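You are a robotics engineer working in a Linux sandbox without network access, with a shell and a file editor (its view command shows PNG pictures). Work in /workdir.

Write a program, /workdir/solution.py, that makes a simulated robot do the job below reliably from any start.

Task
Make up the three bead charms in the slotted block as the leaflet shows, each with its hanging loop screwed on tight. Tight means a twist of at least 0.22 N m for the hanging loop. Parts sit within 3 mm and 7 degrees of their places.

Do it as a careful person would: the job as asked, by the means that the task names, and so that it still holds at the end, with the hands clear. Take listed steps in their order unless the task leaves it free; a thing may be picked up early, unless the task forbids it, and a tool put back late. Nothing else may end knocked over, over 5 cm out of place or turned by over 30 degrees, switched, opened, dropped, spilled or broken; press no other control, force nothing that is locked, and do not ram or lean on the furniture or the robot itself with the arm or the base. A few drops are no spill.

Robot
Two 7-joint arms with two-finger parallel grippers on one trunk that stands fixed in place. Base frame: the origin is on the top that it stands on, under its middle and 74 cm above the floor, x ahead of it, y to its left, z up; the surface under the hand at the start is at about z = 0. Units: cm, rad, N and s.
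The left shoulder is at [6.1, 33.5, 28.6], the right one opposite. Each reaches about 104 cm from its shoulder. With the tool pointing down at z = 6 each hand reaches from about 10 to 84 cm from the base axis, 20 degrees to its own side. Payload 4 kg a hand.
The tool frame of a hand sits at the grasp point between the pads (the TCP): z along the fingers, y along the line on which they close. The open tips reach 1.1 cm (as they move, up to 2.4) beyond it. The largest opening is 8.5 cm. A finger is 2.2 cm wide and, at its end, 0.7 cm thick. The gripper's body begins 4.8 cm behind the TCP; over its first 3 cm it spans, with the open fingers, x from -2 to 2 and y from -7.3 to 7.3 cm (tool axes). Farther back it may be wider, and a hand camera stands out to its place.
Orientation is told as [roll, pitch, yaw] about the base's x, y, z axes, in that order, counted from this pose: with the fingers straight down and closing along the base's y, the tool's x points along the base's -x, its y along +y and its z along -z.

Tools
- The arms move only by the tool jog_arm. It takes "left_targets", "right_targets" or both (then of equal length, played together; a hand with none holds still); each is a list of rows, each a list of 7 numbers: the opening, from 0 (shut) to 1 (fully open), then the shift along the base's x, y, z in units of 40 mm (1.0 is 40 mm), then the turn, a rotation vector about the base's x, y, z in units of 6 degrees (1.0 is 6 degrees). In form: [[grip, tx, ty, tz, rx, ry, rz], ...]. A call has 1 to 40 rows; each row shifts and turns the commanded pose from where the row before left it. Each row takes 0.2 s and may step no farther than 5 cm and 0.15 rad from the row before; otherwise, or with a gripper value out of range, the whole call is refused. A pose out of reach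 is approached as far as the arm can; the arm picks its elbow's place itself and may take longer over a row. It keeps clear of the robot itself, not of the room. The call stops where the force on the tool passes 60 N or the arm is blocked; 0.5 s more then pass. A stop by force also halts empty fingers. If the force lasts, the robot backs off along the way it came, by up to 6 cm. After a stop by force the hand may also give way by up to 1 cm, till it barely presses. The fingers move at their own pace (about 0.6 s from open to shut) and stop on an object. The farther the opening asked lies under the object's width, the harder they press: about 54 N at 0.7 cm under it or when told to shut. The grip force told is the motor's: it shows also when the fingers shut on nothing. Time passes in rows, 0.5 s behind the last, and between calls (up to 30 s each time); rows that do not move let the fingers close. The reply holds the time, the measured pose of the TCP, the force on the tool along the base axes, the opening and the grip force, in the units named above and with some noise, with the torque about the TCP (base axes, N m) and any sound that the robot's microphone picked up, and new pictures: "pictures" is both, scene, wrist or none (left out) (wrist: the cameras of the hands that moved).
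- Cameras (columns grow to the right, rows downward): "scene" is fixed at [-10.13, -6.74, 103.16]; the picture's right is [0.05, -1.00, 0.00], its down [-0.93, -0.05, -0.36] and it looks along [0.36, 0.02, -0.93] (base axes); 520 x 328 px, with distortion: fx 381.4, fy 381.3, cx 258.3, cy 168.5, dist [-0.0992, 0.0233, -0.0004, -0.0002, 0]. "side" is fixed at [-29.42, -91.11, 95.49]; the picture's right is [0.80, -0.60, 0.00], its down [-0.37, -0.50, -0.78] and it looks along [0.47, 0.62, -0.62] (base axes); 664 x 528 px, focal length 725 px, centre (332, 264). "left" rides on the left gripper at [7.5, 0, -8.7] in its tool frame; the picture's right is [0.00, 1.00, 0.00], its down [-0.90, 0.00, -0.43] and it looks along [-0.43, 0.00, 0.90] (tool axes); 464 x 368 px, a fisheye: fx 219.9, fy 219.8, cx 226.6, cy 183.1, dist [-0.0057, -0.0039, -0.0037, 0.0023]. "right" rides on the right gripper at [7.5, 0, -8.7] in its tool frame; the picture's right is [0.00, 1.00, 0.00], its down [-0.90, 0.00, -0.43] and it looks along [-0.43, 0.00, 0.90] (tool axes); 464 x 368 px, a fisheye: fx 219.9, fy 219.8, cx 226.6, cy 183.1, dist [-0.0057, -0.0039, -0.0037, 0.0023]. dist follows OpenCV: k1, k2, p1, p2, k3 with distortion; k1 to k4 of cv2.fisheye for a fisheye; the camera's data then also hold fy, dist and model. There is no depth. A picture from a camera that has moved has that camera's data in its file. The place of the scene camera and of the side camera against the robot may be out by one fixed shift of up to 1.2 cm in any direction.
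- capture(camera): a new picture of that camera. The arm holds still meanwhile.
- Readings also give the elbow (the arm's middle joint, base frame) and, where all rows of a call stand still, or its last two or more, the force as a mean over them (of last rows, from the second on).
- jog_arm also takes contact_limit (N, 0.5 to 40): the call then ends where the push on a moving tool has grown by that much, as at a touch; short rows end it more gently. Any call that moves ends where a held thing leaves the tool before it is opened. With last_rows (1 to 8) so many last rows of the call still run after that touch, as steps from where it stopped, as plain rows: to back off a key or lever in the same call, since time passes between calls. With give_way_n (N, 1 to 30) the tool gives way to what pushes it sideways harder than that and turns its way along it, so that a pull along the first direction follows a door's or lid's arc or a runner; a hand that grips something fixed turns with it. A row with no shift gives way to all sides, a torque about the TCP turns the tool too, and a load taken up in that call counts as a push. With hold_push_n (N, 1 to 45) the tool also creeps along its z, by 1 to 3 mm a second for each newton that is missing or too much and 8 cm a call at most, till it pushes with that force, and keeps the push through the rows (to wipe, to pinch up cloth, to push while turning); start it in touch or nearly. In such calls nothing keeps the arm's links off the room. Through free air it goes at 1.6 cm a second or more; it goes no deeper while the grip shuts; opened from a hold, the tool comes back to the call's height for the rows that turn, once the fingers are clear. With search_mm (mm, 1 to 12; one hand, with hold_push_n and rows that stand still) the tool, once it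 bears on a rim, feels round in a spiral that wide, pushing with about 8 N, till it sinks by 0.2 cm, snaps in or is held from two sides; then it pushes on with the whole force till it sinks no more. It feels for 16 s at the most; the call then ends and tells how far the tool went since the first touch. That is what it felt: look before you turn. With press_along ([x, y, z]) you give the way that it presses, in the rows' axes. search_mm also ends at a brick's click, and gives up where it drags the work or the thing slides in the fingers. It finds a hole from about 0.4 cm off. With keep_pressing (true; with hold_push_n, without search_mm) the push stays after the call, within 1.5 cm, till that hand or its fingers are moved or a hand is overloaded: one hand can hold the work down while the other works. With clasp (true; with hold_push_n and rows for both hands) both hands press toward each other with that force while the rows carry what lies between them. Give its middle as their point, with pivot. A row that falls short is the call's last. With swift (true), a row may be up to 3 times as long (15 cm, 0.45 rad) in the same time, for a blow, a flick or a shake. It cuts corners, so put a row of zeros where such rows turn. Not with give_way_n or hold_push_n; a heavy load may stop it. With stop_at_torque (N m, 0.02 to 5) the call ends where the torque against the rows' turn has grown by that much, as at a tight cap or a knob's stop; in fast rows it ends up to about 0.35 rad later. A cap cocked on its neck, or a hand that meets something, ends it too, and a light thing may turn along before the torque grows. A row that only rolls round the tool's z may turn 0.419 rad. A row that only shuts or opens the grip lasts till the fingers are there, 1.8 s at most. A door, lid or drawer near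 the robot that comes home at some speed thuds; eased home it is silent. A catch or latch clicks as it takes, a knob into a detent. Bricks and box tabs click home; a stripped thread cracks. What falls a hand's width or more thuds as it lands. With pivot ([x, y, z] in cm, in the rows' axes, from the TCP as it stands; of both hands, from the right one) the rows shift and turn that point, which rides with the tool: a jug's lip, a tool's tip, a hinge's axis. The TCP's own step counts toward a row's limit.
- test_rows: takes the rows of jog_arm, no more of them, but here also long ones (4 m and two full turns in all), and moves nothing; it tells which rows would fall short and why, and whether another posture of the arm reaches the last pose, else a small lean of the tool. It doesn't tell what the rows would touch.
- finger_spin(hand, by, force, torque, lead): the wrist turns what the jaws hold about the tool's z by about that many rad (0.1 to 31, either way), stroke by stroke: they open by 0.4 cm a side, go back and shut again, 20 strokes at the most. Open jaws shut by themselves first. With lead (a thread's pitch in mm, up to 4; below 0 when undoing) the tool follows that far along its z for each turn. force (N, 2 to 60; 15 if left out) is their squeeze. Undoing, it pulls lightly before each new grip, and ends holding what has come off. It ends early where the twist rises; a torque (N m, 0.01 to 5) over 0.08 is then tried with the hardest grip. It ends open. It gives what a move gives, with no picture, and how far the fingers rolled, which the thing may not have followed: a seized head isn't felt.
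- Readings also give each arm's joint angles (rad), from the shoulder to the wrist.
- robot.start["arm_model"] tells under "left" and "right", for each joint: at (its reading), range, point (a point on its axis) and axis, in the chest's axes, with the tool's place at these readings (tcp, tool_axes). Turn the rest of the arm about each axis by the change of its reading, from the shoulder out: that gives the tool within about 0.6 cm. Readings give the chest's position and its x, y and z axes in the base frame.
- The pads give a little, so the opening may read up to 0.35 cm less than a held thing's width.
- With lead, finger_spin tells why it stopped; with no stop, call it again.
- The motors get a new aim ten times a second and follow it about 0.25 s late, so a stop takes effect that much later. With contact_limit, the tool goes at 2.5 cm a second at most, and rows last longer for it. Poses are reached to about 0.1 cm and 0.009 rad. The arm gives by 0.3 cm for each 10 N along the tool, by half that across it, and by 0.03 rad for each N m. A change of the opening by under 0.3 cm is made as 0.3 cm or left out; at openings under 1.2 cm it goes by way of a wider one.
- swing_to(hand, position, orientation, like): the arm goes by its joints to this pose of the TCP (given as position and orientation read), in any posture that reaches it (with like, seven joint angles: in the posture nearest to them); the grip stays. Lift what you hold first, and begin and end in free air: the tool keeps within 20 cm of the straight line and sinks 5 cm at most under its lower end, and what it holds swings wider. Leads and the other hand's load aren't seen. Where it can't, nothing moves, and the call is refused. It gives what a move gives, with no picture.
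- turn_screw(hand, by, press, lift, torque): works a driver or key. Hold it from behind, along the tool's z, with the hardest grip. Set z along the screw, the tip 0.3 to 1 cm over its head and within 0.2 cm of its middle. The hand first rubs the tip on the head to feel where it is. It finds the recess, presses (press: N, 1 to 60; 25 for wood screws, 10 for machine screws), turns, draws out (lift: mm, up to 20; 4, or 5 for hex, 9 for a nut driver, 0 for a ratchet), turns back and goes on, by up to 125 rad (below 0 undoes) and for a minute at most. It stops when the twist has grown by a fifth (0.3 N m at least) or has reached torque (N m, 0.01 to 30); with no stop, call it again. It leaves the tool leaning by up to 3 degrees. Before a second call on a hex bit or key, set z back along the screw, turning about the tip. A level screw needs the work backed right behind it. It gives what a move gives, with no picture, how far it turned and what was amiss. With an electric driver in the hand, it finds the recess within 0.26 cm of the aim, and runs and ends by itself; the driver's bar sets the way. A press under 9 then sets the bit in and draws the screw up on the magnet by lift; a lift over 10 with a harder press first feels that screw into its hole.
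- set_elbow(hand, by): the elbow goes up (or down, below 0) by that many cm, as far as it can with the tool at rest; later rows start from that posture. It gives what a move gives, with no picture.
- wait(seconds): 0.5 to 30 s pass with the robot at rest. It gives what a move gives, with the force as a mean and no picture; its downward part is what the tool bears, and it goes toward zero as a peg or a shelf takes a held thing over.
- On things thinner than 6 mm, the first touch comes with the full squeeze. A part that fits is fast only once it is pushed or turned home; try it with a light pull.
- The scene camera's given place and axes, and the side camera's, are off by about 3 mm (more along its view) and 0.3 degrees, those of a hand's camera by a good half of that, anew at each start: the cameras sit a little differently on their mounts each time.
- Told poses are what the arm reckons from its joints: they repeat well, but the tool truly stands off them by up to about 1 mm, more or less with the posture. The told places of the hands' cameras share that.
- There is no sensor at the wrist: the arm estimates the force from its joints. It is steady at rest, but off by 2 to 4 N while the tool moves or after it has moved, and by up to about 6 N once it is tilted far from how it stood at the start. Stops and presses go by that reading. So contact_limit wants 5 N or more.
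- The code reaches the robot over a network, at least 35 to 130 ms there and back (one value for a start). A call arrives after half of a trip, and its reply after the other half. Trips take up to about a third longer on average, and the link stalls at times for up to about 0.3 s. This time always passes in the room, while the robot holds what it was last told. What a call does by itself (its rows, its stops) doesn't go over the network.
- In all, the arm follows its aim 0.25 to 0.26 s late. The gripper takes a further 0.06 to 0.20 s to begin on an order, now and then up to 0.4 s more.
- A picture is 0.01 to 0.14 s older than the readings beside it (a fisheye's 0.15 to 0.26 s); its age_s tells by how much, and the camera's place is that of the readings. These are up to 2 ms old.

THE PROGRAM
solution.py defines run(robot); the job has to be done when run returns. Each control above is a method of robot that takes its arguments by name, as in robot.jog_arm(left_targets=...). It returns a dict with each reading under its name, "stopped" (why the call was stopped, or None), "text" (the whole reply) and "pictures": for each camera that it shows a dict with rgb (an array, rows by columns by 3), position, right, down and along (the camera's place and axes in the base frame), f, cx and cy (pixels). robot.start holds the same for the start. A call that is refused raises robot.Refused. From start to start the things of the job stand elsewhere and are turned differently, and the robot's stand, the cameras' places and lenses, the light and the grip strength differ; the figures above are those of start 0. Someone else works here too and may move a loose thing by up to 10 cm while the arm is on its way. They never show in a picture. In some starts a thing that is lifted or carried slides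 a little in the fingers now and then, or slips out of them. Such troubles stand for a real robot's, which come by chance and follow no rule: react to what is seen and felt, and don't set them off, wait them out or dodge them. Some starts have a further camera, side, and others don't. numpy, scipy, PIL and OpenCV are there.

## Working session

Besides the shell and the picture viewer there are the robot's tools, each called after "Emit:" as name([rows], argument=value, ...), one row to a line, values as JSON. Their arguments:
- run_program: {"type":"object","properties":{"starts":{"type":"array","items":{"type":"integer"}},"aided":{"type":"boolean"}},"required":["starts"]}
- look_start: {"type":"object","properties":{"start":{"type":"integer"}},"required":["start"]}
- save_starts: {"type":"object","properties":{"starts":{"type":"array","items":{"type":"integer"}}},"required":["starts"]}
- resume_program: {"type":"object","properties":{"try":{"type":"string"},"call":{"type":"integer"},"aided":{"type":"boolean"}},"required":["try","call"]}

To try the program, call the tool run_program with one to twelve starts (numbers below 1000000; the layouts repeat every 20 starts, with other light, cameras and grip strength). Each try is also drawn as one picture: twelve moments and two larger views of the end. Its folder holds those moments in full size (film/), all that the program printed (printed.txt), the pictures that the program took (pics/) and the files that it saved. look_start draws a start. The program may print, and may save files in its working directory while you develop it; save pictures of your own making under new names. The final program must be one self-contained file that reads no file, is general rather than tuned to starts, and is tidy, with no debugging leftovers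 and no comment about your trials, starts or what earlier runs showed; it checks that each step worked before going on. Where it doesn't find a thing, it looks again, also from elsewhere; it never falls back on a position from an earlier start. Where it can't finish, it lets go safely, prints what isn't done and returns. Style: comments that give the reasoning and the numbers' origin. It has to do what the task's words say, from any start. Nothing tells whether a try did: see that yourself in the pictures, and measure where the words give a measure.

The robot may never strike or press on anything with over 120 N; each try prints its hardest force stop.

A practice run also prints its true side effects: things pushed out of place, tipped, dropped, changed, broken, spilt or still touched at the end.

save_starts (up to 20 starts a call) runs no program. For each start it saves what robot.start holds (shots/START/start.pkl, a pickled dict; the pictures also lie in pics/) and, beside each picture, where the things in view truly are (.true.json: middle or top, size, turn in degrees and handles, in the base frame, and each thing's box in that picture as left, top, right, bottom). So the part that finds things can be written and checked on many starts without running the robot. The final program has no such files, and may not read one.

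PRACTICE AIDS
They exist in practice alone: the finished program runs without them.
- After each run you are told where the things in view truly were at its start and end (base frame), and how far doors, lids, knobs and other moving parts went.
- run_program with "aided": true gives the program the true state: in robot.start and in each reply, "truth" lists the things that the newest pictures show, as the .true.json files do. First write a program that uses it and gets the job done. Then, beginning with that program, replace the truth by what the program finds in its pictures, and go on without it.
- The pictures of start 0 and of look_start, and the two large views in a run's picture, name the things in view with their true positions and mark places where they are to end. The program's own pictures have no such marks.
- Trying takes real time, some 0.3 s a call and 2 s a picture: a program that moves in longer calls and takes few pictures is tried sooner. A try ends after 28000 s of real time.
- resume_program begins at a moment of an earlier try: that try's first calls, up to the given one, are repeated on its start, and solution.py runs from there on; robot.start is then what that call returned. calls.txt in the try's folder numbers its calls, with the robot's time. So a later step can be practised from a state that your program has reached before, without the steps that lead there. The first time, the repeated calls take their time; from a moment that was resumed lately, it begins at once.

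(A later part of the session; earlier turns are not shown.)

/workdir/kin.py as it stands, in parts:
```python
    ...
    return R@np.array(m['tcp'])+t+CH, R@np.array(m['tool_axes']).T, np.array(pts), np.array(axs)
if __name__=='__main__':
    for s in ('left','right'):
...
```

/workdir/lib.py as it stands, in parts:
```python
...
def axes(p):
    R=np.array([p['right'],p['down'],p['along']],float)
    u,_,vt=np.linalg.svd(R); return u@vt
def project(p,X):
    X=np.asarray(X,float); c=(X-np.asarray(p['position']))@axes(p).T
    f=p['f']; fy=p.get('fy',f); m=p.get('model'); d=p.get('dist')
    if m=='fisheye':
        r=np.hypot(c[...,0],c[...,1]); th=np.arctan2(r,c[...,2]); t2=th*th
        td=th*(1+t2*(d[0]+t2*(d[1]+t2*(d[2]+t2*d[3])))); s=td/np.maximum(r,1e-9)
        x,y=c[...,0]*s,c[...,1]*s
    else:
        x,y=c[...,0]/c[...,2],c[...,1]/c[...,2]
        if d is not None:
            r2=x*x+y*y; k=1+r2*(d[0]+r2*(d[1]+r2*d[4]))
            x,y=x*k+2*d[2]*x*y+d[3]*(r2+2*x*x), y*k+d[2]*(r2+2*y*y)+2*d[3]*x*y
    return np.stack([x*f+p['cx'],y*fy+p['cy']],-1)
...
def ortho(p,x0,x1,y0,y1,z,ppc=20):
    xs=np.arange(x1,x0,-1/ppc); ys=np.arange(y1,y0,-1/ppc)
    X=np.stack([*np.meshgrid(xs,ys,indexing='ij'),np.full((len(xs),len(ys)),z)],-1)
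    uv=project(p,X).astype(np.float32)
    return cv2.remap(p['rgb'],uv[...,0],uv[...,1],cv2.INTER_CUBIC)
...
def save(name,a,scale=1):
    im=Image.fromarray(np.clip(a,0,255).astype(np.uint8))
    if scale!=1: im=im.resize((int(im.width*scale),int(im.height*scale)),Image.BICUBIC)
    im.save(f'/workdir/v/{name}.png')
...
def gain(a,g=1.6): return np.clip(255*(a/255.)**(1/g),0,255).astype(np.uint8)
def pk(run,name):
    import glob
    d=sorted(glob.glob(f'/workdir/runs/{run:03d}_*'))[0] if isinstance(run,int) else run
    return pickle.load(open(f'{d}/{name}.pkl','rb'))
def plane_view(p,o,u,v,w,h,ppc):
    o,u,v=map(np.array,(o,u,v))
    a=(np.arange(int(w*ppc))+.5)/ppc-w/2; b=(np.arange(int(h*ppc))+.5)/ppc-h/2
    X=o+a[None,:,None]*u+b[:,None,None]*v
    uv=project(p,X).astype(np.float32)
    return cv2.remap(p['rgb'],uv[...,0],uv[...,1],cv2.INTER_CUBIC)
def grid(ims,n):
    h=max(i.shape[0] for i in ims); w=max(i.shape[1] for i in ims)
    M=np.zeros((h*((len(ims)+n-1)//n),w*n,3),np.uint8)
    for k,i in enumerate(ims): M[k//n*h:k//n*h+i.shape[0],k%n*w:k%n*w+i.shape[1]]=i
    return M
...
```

View /workdir/v/blk.png

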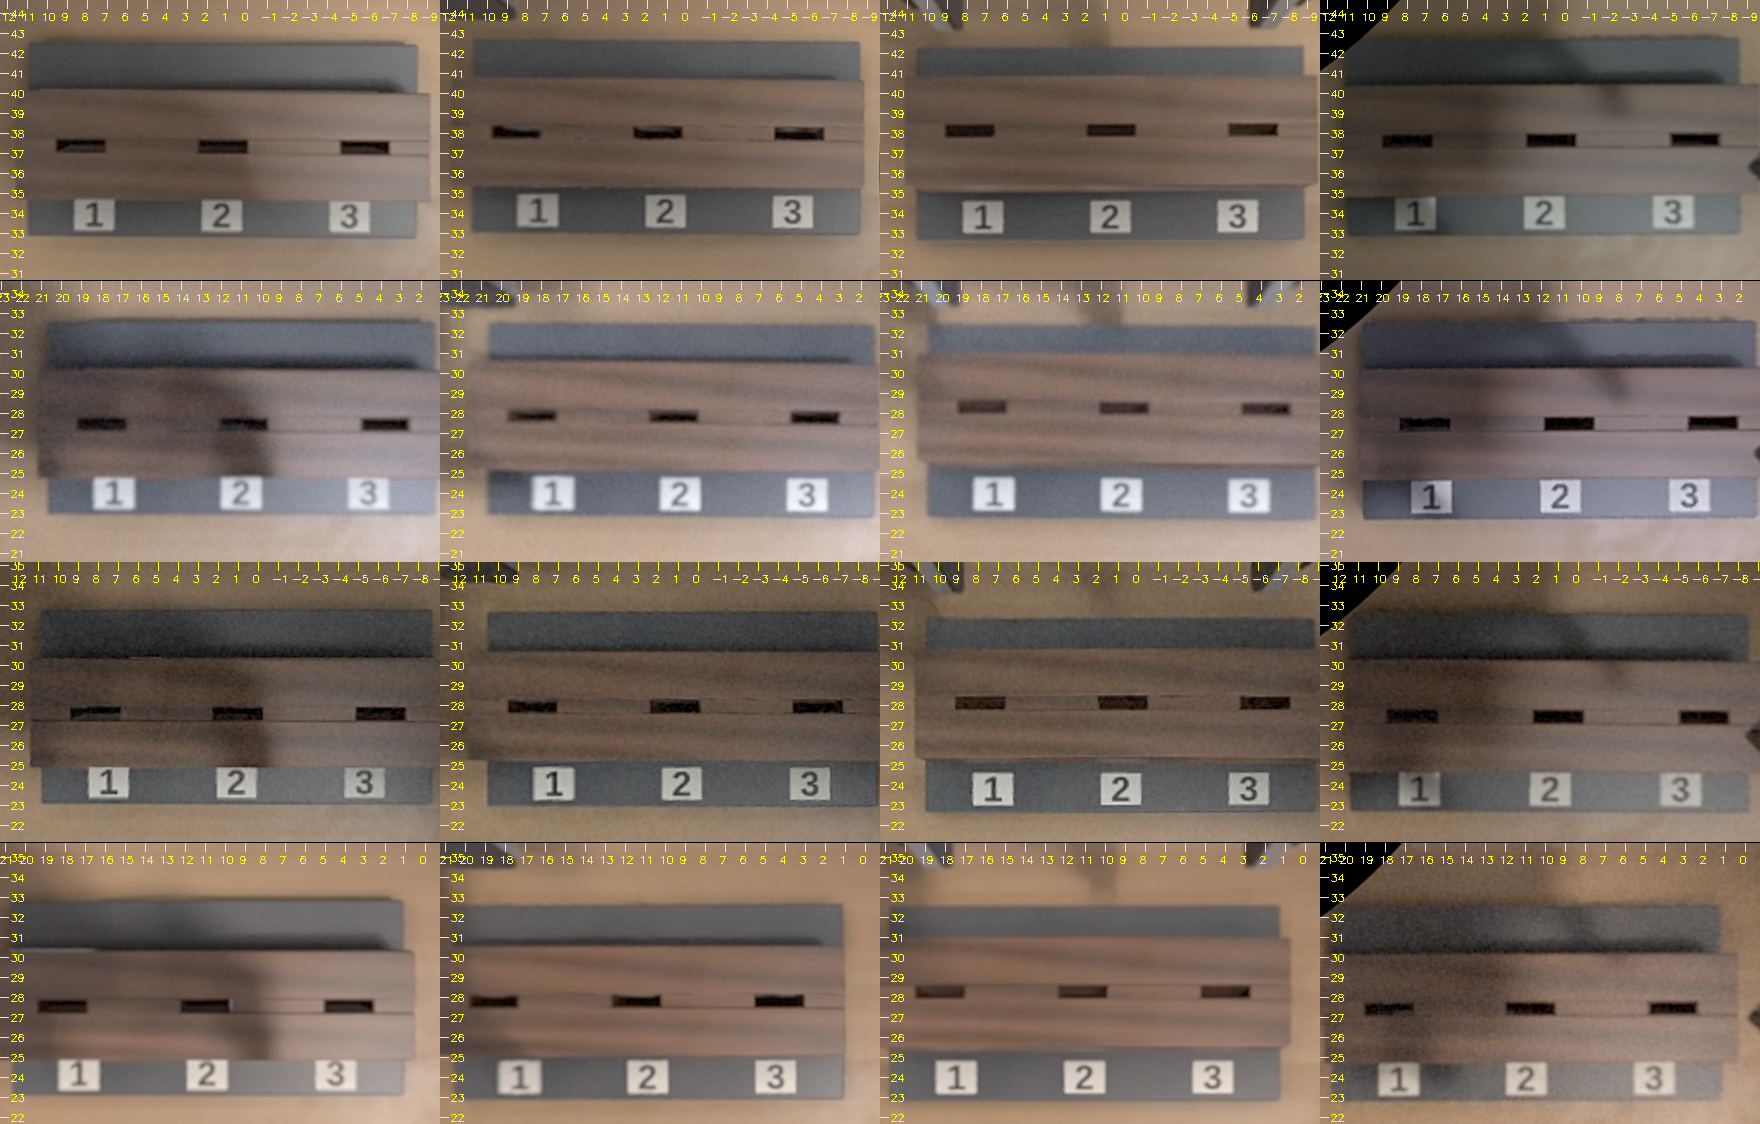

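```bash
mkdir -p /workdir/src; cd /workdir; cat > t1.py <<'EOF'
from lib import *
from scipy.optimize import least_squares
from scipy.spatial.transform import Rotation as Rot
def patch(p,c,hx,hy,ppc):
    a=np.arange(-int(hx*ppc),int(hx*ppc)+1)/ppc; b=np.arange(-int(hy*ppc),int(hy*ppc)+1)/ppc
    X=np.asarray(c)+a[:,None,None]*[1,0,0]+b[None,:,None]*[0,1,0]
    uv=project(p,X).astype(np.float32)
    return cv2.remap(p['rgb'].astype(np.float32),uv[...,0],uv[...,1],cv2.INTER_CUBIC)
def kern(sx,sy,ppc,band):
    n=int((sx/2+3*band)*ppc); m=int((sy/2+3*band)*ppc)
    a=np.abs(np.arange(-n,n+1))[:,None]/ppc-sx/2; b=np.abs(np.arange(-m,m+1))[None]/ppc-sy/2
    d=np.maximum(a,b); k=-d*np.exp(-d*d/(2*band**2)); k[k>0]/=k[k>0].sum(); k[k<0]/=-k[k<0].sum(); return k.astype(np.float32)
def peak(S):
    i,j=np.unravel_index(S[1:-1,1:-1].argmax(),(S.shape[0]-2,S.shape[1]-2)); i+=1;j+=1
    f=lambda a,b,c:.5*(a-c)/(a-2*b+c-1e-9)
    return np.array([i+f(*S[i-1:i+2,j]),j+f(*S[i,j-1:j+2])]),S[i,j]
def rect(p,c,sx,sy,sign,rng=1.,band=.08):
    ppc=25; k=kern(sx,sy,ppc,band)*sign; g=patch(p,c,sx/2+3*band+rng,sy/2+3*band+rng,ppc).mean(2)
    S=cv2.matchTemplate(g,k,cv2.TM_CCORR); ij,s=peak(S); d=(ij-(np.array(S.shape)-1)/2)/ppc
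    return np.asarray(c)+[*d,0],s
def fix(p,m):
    q=dict(p); R=p['R']; W=Rot.from_rotvec(R@m[3:]).as_matrix()
    q['position']=np.array(p['position'])+R@m[:3]; A=axes(p)@W.T; q['right'],q['down'],q['along']=A; return q
BL={3:(37.7,1.3),4:(27.7,11),5:(27.7,1.0),8:(27.7,11)}
if __name__=='__main__':
  for s in (3,4,5,8):
    d=f'runs/013_start{s}'
    for h in 'LR':
        V=[pk(d,f'{h}b{k}') for k in range(4)]; obs=[]
        for i,p in enumerate(V):
            for k in range(3):
                c,sc=rect(p,[BL[s][0]-3.8,BL[s][1]+6.5*(1-k),1.0],1.6,2.0,1); obs.append((i,k,project(p,c)))
                c2,sc2=rect(p,[BL[s][0],BL[s][1]+6.5*(1-k),2.65],.55,2.3,-1); obs.append((i,k+3,project(p,c2)))
                if s==3: print(h,i,k,c.round(2),round(sc),c2.round(2),round(sc2))
        def pts(x):
            c,sn=np.cos(x[8]),np.sin(x[8]); L=np.array([[-x[10],x[12]*(1-k),x[9]] for k in range(3)]+[[0,x[12]*(1-k),x[11]] for k in range(3)])
            return L@np.array([[c,sn,0],[-sn,c,0],[0,0,1]])+[x[6],x[7],0]
        def res(x):
            P=pts(x); W=[fix(p,x[:6]) for p in V]
            return np.r_[np.concatenate([project(W[i],P[k])-uv for i,k,uv in obs])/.4,x[:3]/.2,x[3:6]/.003]
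        r=least_squares(res,[0,0,0,0,0,0,*BL[s],0,1,3.8,2.65,6.5],x_scale=.1)
        print(s,h,'mount',r.x[:3].round(3),np.degrees(r.x[3:6]).round(2),'blk',r.x[6:8].round(2),np.degrees(r.x[8]).round(2),'zl,off,zs,sp',r.x[9:].round(3),'rms px',(np.sqrt(np.mean(r.fun[:-6]**2))*.4).round(2))
EOF
python3 t1.py
```

```text
L 0 0 [33.94  7.64  1.  ] 52 [37.66  7.62  2.65] 25
L 0 1 [33.9   1.26  1.  ] 53 [37.63  1.21  2.65] 31
L 0 2 [33.85 -5.13  1.  ] 52 [37.59 -5.18  2.65] 61
L 1 0 [34.17  7.46  1.  ] 53 [37.87  7.45  2.65] 21
L 1 1 [34.13  1.07  1.  ] 59 [37.87  1.06  2.65] 31
L 1 2 [34.1  -5.29  1.  ] 73 [37.82 -5.32  2.65] 47
L 2 0 [33.83  7.2   1.  ] 64 [37.56  7.23  2.65] 29
L 2 1 [33.86  0.83  1.  ] 64 [37.59  0.85  2.65] 37
L 2 2 [33.89 -5.54  1.  ] 78 [37.61 -5.54  2.65] 48
L 3 0 [33.9   7.27  1.  ] 53 [37.67  7.29  2.65] 23
L 3 1 [33.91  0.89  1.  ] 60 [37.67  0.9   2.65] 28
L 3 2 [33.91 -5.49  1.  ] 83 [37.65 -5.5   2.65] 41
3 L mount [0.004 0.234 0.209] [ 0.16  0.09 -0.31] blk [37.63  1.06] 0.22 zl,off,zs,sp [0.608 3.765 2.313 6.438] rms px 0.35
R 0 0 [34.13  7.41  1.  ] 48 [37.9   7.46  2.65] 25
R 0 1 [34.15  0.94  1.  ] 72 [37.91  0.97  2.65] 37
R 0 2 [34.16 -5.53  1.  ] 62 [37.91 -5.54  2.65] 48
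R 1 0 [33.99  7.57  1.  ] 30 [37.78  7.61  2.65] 15
R 1 1 [34.04  1.13  1.  ] 54 [37.81  1.12  2.65] 41
R 1 2 [34.09 -5.31  1.  ] 49 [37.84 -5.35  2.65] 45
R 2 0 [33.87  7.57  1.  ] 37 [37.67  7.6   2.65] 19
R 2 1 [33.89  1.11  1.  ] 50 [37.69  1.11  2.65] 24
R 2 2 [33.92 -5.36  1.  ] 65 [37.71 -5.39  2.65] 39
R 3 0 [34.06  7.56  1.  ] 55 [37.83  7.54  2.65] 31
R 3 1 [34.05  1.14  1.  ] 52 [37.81  1.12  2.65] 41
R 3 2 [34.03 -5.28  1.  ] 41 [37.79 -5.32  2.65] 44
3 R mount [-0.177  0.023 -0.107] [-0.05 -0.1   0.03] blk [37.75  1.04] 0.12 zl,off,zs,sp [1.42  3.709 3.109 6.343] rms px 0.26
4 L mount [ 0.106 -0.019 -0.156] [-0.09  0.14  0.04] blk [27.73 10.95] -0.35 zl,off,zs,sp [0.464 3.876 2.234 6.614] rms px 0.34
4 R mount [-0.136  0.022 -0.223] [-0.04 -0.08 -0.05] blk [27.6  10.98] 0.16 zl,off,zs,sp [1.666 3.68  3.365 6.307] rms px 0.29
5 L mount [-0.092  0.127 -0.176] [ 0.2   0.03 -0.42] blk [27.72  0.97] 0.46 zl,off,zs,sp [0.853 3.801 2.604 6.521] rms px 0.21
5 R mount [-0.208  0.272  0.074] [-0.15 -0.06 -0.11] blk [27.68  0.97] -0.01 zl,off,zs,sp [1.036 3.798 2.764 6.503] rms px 0.22
8 L mount [-0.03  -0.073  0.132] [-0.07 -0.02  0.16] blk [27.83 10.98] -0.1 zl,off,zs,sp [0.73  3.782 2.455 6.468] rms px 0.21
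8 R mount [-0.047  0.076 -0.143] [-0.01  0.12  0.02] blk [27.69 10.92] 0.06 zl,off,zs,sp [1.042 3.76  2.748 6.428] rms px 0.38
```

```bash
cd /workdir; cat > t2.py <<'EOF'
from t1 import *
def calib(V,B):
    obs=[]
    for i,p in enumerate(V):
        for k in range(3):
            c,sc=rect(p,[B[0]-3.8,B[1]+6.5*(1-k),.87],1.6,2.0,1); obs.append((i,k,project(p,c)))
            c2,sc2=rect(p,[B[0],B[1]+6.5*(1-k),2.6],.55,2.3,-1); obs.append((i,k+3,project(p,c2)))
    def pts(x):
        c,sn=np.cos(x[8]),np.sin(x[8]); L=np.array([[-3.8,6.5*(1-k),.87] for k in range(3)]+[[0,6.5*(1-k),2.6] for k in range(3)])
        return L@np.array([[c,sn,0],[-sn,c,0],[0,0,1]])+[x[6],x[7],x[9]]
    def res(x):
        P=pts(x); W=[fix(p,x[:6]) for p in V]
        return np.r_[np.concatenate([project(W[i],P[k])-uv for i,k,uv in obs])/.6,x[:3]/.17,x[3:6]/.003,x[9]/.06]
    r=least_squares(res,[0,0,0,0,0,0,*B,0,0],x_scale=.1)
    return r.x,np.sqrt(np.mean(r.fun[:-7]**2))*.6
if __name__=='__main__':
  ims=[]
  for s in (3,4,5,8):
    d=f'runs/013_start{s}'
    for h in 'LR':
        x,rms=calib([pk(d,f'{h}b{k}') for k in range(4)],BL[s])
        print(s,h,x[:3].round(3),np.degrees(x[3:6]).round(2),x[6:8].round(2),np.degrees(x[8]).round(2),x[9].round(2),rms.round(2))
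        p=pk(d,'Lb2' if h=='L' else 'Rb1'); p=pk(d,'Lloop' if h=='L' else 'Rp'); q=fix(p,x[:6]); R=p['R']
        print('   cam in tool',((np.array(p['position'])-p['tcp'])@R).round(3),p['open'])
        a=gain(plane_view(q,p['tcp']+2.42*R[:,2],R[:,1],-R[:,0],7,6,60),2.2)
        for yy in (-1,1):
            for xx in (-1.1,1.1):
                for w in (0,.7): cv2.circle(a,(int(210+60*yy*(p['open']/2+w)),int(180-60*xx)),2,(255,0,0),-1)
        ims.append(a)
  save('fing',grid(ims,4))
EOF
python3 t2.py
```

```text
3 L [ 0.083  0.217 -0.058] [ 0.08 -0.12 -0.21] [37.63  1.05] 0.08 -0.12 0.45
   cam in tool [ 7.496 -0.069 -8.737] 2.52
3 R [-0.105  0.027 -0.025] [-0.03  0.02  0.01] [37.78  1.02] 0.13 0.03 0.31
   cam in tool [ 7.55  -0.048 -8.77 ] 3.09
4 L [ 0.063 -0.009 -0.18 ] [-0.06  0.01  0.03] [27.7  10.96] -0.34 -0.04 0.36
   cam in tool [ 7.541  0.088 -8.746] 2.48
4 R [-0.055  0.026 -0.034] [-0.03  0.11 -0.02] [27.64 10.94] 0.13 0.06 0.39
   cam in tool [ 7.496  0.054 -8.717] 3.05
5 L [-0.099  0.114 -0.139] [ 0.13  0.02 -0.25] [27.72  0.97] 0.3 0.01 0.27
   cam in tool [ 7.559  0.059 -8.721] 2.48
5 R [-0.224  0.28   0.18 ] [-0.13  0.01 -0.06] [27.68  0.97] -0.05 0.04 0.23
   cam in tool [ 7.473  0.07  -8.722] 3.04
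8 L [ 0.007 -0.071 -0.008] [-0.06 -0.11  0.1 ] [27.82 10.98] -0.04 -0.06 0.25
   cam in tool [ 7.581  0.028 -8.753] 2.48
8 R [ 0.007  0.074 -0.156] [-0.01  0.09 -0.  ] [27.69 10.93] 0.09 -0.01 0.39
   cam in tool [ 7.525  0.041 -8.78 ] 2.95
```

View /workdir/v/fing.png

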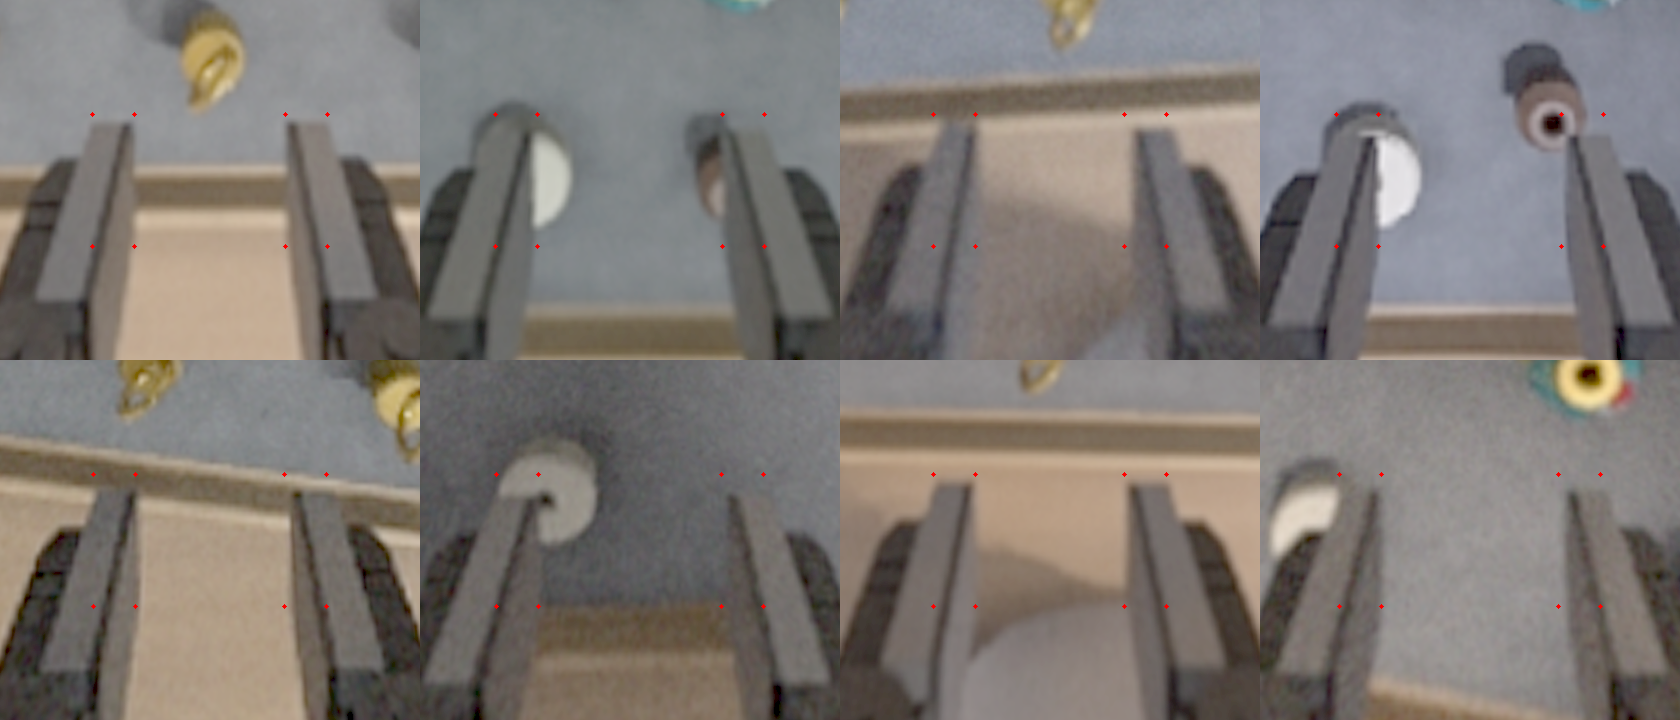

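```bash
cd /workdir; python3 -c "
from lib import *
for s in (3,5):
  d=f'runs/013_start{s}'
  for n in ['Ls','Lb0','Lb1','Lb2','Lb3','Lt','Lbar','Lloop','Rs','Rb0','Rb1','Rp']:
    p=pk(d,n); R=p['R']; print(s,n,((np.array(p['position'])-p['tcp'])@R).round(3),(np.array([p['right'],p['down'],p['along']])@R).round(4).tolist(),p['f'],p['cx'],p['cy'],p['age_s'])
print(p['position'],p['right'],p['tcp'])
"; cat runs/013_start3/calls.txt | head -20; sed -n 1,40p runs/013_start4/printed.txt
```

```text
3 Ls [ 7.48  -0.078 -8.7  ] [[0.0004, 1.0, -0.0011], [-0.9027, -0.0, -0.4303], [-0.4303, 0.0011, 0.9027]] 219.9 226.6 183.1 0.175
3 Lb0 [ 7.483 -0.022 -8.735] [[-0.0009, 1.0, -0.0009], [-0.9027, -0.0012, -0.4304], [-0.4303, 0.0003, 0.9028]] 219.9 226.6 183.1 0.181
3 Lb1 [ 7.423 -0.043 -8.715] [[0.0009, 1.0, -0.0008], [-0.9034, 0.0004, -0.4287], [-0.4287, 0.0011, 0.9034]] 219.9 226.6 183.1 0.2
3 Lb2 [ 7.522  0.046 -8.715] [[0.0018, 1.0, 0.0025], [-0.9022, 0.0027, -0.4312], [-0.4312, -0.0014, 0.9022]] 219.9 226.6 183.1 0.185
3 Lb3 [ 7.474  0.052 -8.7  ] [[-0.0001, 1.0, 0.0016], [-0.903, 0.0006, -0.4296], [-0.4296, -0.0014, 0.9029]] 219.9 226.6 183.1 0.185
3 Lt [ 7.491  0.066 -8.718] [[0.0011, 1.0, 0.0008], [-0.9023, 0.0014, -0.4311], [-0.4311, -0.0002, 0.9023]] 219.9 226.6 183.1 0.188
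3 Lbar [ 7.473  0.012 -8.702] [[-0.0006, 1.0001, 0.0017], [-0.9022, 0.0002, -0.4314], [-0.4315, -0.0018, 0.9022]] 219.9 226.6 183.1 0.192
3 Lloop [ 7.496 -0.069 -8.737] [[0.002, 1.0, -0.0024], [-0.9027, 0.0009, -0.4302], [-0.4302, 0.003, 0.9027]] 219.9 226.6 183.1 0.186
3 Rs [ 7.56  -0.065 -8.74 ] [[0.0026, 1.0, -0.0009], [-0.903, 0.002, -0.4296], [-0.4296, 0.0018, 0.903]] 219.9 226.6 183.1 0.233
3 Rb0 [ 7.53  -0.076 -8.75 ] [[0.001, 1.0, -0.0016], [-0.9027, 0.0004, -0.4302], [-0.4301, 0.0019, 0.9027]] 219.9 226.6 183.1 0.221
3 Rb1 [ 7.54  -0.038 -8.773] [[0.0002, 1.0, -0.0007], [-0.9026, -0.0001, -0.4306], [-0.4306, 0.0007, 0.9026]] 219.9 226.6 183.1 0.219
3 Rp [ 7.55  -0.048 -8.77 ] [[0.0017, 1.0, -0.0007], [-0.9024, 0.0013, -0.4309], [-0.4309, 0.0013, 0.9024]] 219.9 226.6 183.1 0.232
5 Ls [ 7.563  0.056 -8.715] [[-0.0009, 1.0, 0.0011], [-0.9026, -0.0004, -0.4304], [-0.4304, -0.0014, 0.9026]] 219.9 226.6 183.1 0.195
5 Lb0 [ 7.533  0.033 -8.705] [[0.0004, 1.0, 0.0018], [-0.9028, 0.0012, -0.4301], [-0.4301, -0.0015, 0.9028]] 219.9 226.6 183.1 0.192
5 Lb1 [ 7.575 -0.032 -8.71 ] [[0.0008, 1.0, 0.0012], [-0.9016, 0.0012, -0.4325], [-0.4325, -0.0007, 0.9016]] 219.9 226.6 183.1 0.182
5 Lb2 [ 7.485 -0.069 -8.74 ] [[0.0011, 1.0, -0.0009], [-0.9024, 0.0006, -0.431], [-0.431, 0.0013, 0.9024]] 219.9 226.6 183.1 0.195
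5 Lb3 [ 7.521 -0.089 -8.75 ] [[-0.0005, 1.0, -0.0019], [-0.9017, -0.0014, -0.4324], [-0.4324, 0.0014, 0.9017]] 219.9 226.6 183.1 0.186
5 Lt [ 7.485 -0.052 -8.69 ] [[-0.0008, 1.0, -0.0023], [-0.9019, -0.0016, -0.432], [-0.432, 0.0017, 0.9019]] 219.9 226.6 183.1 0.188
5 Lbar [ 7.481 -0.032 -8.756] [[0.0004, 1.0, -0.0007], [-0.9022, 0.0, -0.4313], [-0.4313, 0.0008, 0.9022]] 219.9 226.6 183.1 0.196
5 Lloop [ 7.559  0.059 -8.721] [[0.0011, 1.0, 0.0004], [-0.902, 0.0011, -0.4318], [-0.4318, 0.0001, 0.902]] 219.9 226.6 183.1 0.203
5 Rs [ 7.502  0.036 -8.738] [[-0.0001, 1.0, 0.0006], [-0.9025, 0.0001, -0.4306], [-0.4306, -0.0006, 0.9025]] 219.9 226.6 183.1 0.182
5 Rb0 [ 7.534  0.068 -8.725] [[0.0025, 1.0, 0.0021], [-0.9022, 0.0031, -0.4312], [-0.4312, -0.001, 0.9022]] 219.9 226.6 183.1 0.173
5 Rb1 [ 7.435  0.043 -8.765] [[-0.0003, 0.9999, 0.0018], [-0.9033, 0.0005, -0.429], [-0.4289, -0.0018, 0.9033]] 219.9 226.6 183.1 0.172
5 Rp [ 7.473  0.07  -8.722] [[-0.0004, 1.0, 0.0016], [-0.9028, 0.0003, -0.4301], [-0.43, -0.0015, 0.9028]] 219.9 226.6 183.1 0.196
[ 32.83 -24.15  15.77] [ 0.0048 -1.     -0.0035] [ 24.39 -24.11   7.98]
1 1.4 s jog_arm
2 2.9 s jog_arm
3 4.3 s jog_arm
4 9.4 s jog_arm
5 9.5 s capture
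6 14.7 s jog_arm
7 14.7 s capture
8 17.0 s jog_arm
9 17.1 s capture
10 20.0 s jog_arm
11 20.1 s capture
12 23.1 s jog_arm
13 23.1 s capture
14 25.7 s jog_arm
15 25.7 s capture
16 28.1 s jog_arm
17 29.1 s jog_arm
18 29.1 s capture
19 30.9 s jog_arm
20 31.0 s capture
l SHORT [28.67487373 14.37487373 16.        ] [0, -20, 45] 24.2 [29.01 13.76 14.1 ] [-0.5, -14.7, 33.1] F [-1.   1.  -0.7] T [-0.15 -0.11 -0.18] o 8.53 0.1 left hand out of reach, approached as far as the arm can: row 7 (row 7: joint 1 at its end (1 is at the shoulder); short by 0.4 cm and 0.035 rad)
```

```bash
cd /workdir; cat > t3.py <<'EOF'
from t2 import *
A0=np.array([[0,1,0],[-.9026,0,-.4305],[-.4305,0,.9026]])
def viatcp(p):
    q=dict(p); R=p['R']; q['position']=p['tcp']+R@[7.5,0,-8.73]; q['right'],q['down'],q['along']=A0@R.T; return q
for s in (3,4,5,8):
    d=f'runs/013_start{s}'
    for h in 'LR':
        V=[pk(d,f'{h}b{k}') for k in range(4)]
        for W,t in ((V,'cam'),([viatcp(p) for p in V],'tcp')):
            x,rms=calib(W,BL[s])
            print(s,h,t,x[:3].round(3),np.degrees(x[3:6]).round(2),x[6:8].round(2),np.degrees(x[8]).round(2),x[9].round(2),rms.round(2))
        print('     world diff',[ (np.array(p['position'])-viatcp(p)['position']).round(2).tolist() for p in V])
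EOF
python3 t3.py; grep -n "bar\|spacer" runs/013_start5/*.txt | head -3 | cut -c1-400
```

```text
3 L cam [ 0.083  0.217 -0.058] [ 0.08 -0.12 -0.21] [37.63  1.05] 0.08 -0.12 0.45
3 L tcp [ 0.071  0.199 -0.061] [ 0.04 -0.11 -0.17] [37.64  1.03] 0.0 -0.11 0.34
     world diff [[-0.02, 0.02, 0.01], [0.04, 0.08, -0.01], [-0.02, 0.05, -0.01], [-0.01, 0.06, -0.02]]
3 R cam [-0.105  0.027 -0.025] [-0.03  0.02  0.01] [37.78  1.02] 0.13 0.03 0.31
3 R tcp [-0.093  0.002 -0.035] [-0.09  0.01  0.02] [37.75  1.  ] 0.06 0.01 0.26
     world diff [[0.07, 0.03, 0.02], [0.0, 0.06, 0.04], [0.02, 0.05, 0.02], [0.06, 0.06, 0.02]]
4 L cam [ 0.063 -0.009 -0.18 ] [-0.06  0.01  0.03] [27.7  10.96] -0.34 -0.04 0.36
4 L tcp [ 0.078  0.001 -0.184] [-0.05  0.04  0.06] [27.64 11.01] -0.41 -0.04 0.42
     world diff [[0.05, -0.05, 0.02], [0.04, -0.08, -0.04], [0.04, -0.07, 0.0], [0.04, -0.07, 0.0]]
4 R cam [-0.055  0.026 -0.034] [-0.03  0.11 -0.02] [27.64 10.94] 0.13 0.06 0.39
4 R tcp [-0.015  0.046 -0.005] [-0.02  0.01 -0.03] [27.67 10.99] 0.16 0.03 0.4
     world diff [[-0.05, -0.07, 0.03], [0.01, -0.05, 0.04], [-0.06, -0.04, 0.02], [-0.04, -0.08, -0.03]]
5 L cam [-0.099  0.114 -0.139] [ 0.13  0.02 -0.25] [27.72  0.97] 0.3 0.01 0.27
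5 L tcp [-0.083  0.097 -0.108] [ 0.12 -0.02 -0.21] [27.68  0.99] 0.22 -0.01 0.23
     world diff [[0.03, -0.03, -0.02], [0.03, -0.08, -0.02], [0.02, -0.07, 0.01], [0.04, -0.08, 0.01]]
5 R cam [-0.224  0.28   0.18 ] [-0.13  0.01 -0.06] [27.68  0.97] -0.05 0.04 0.23
5 R tcp [-0.214  0.278  0.161] [-0.16  0.03 -0.04] [27.7  1. ] -0.13 0.05 0.29
     world diff [[-0.02, -0.07, -0.0], [-0.01, -0.08, 0.04], [-0.02, -0.04, 0.03], [-0.02, -0.05, 0.03]]
8 L cam [ 0.007 -0.071 -0.008] [-0.06 -0.11  0.1 ] [27.82 10.98] -0.04 -0.06 0.25
8 L tcp [ 0.006 -0.063 -0.016] [-0.05 -0.06  0.11] [27.75 11.  ] -0.08 -0.05 0.26
     world diff [[0.07, 0.0, 0.0], [0.08, -0.05, -0.01], [0.07, 0.0, -0.01], [0.04, -0.02, -0.04]]
8 R cam [ 0.007  0.074 -0.156] [-0.01  0.09 -0.  ] [27.69 10.93] 0.09 -0.01 0.39
8 R tcp [-0.006  0.107 -0.169] [ 0.01  0.06 -0.03] [27.66 10.99] 0.06 -0.01 0.42
     world diff [[0.01, -0.04, 0.04], [0.05, -0.08, 0.04], [0.06, -0.05, -0.0], [0.04, -0.06, 0.03]]
```

```bash
cd /workdir; cat > t4.py <<'EOF'
from t3 import viatcp
from t2 import *
ims=[]
for s in (3,4,5,8):
    d=f'runs/013_start{s}'
    for n in ['Lt','Lloop']:
        p=viatcp(pk(d,n)); t=np.array([x['centre'] for x in pk(d,'Lt')['truth'] if 'bar' in x['name']]).mean(0)
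        a=ortho(p,t[0]-13,t[0]+9,t[1]-11,t[1]+11,2.2,20).astype(np.float32)
        a=cv2.GaussianBlur(a,(0,0),1)
        b=(a[...,1]-a[...,2])/(a[...,2]+25)
        ims+= [gain(a,1.3),np.repeat(np.clip(b*130+40,0,255)[...,None],3,2).astype(np.uint8)]
save('brass',grid(ims,4))
EOF
sed -i 's/^for s in (3,4,5,8):/for s in (3,4,5,8) if __name__=="__main__" else ():/' t3.py; python3 t4.py
```

```text
(no output)
```

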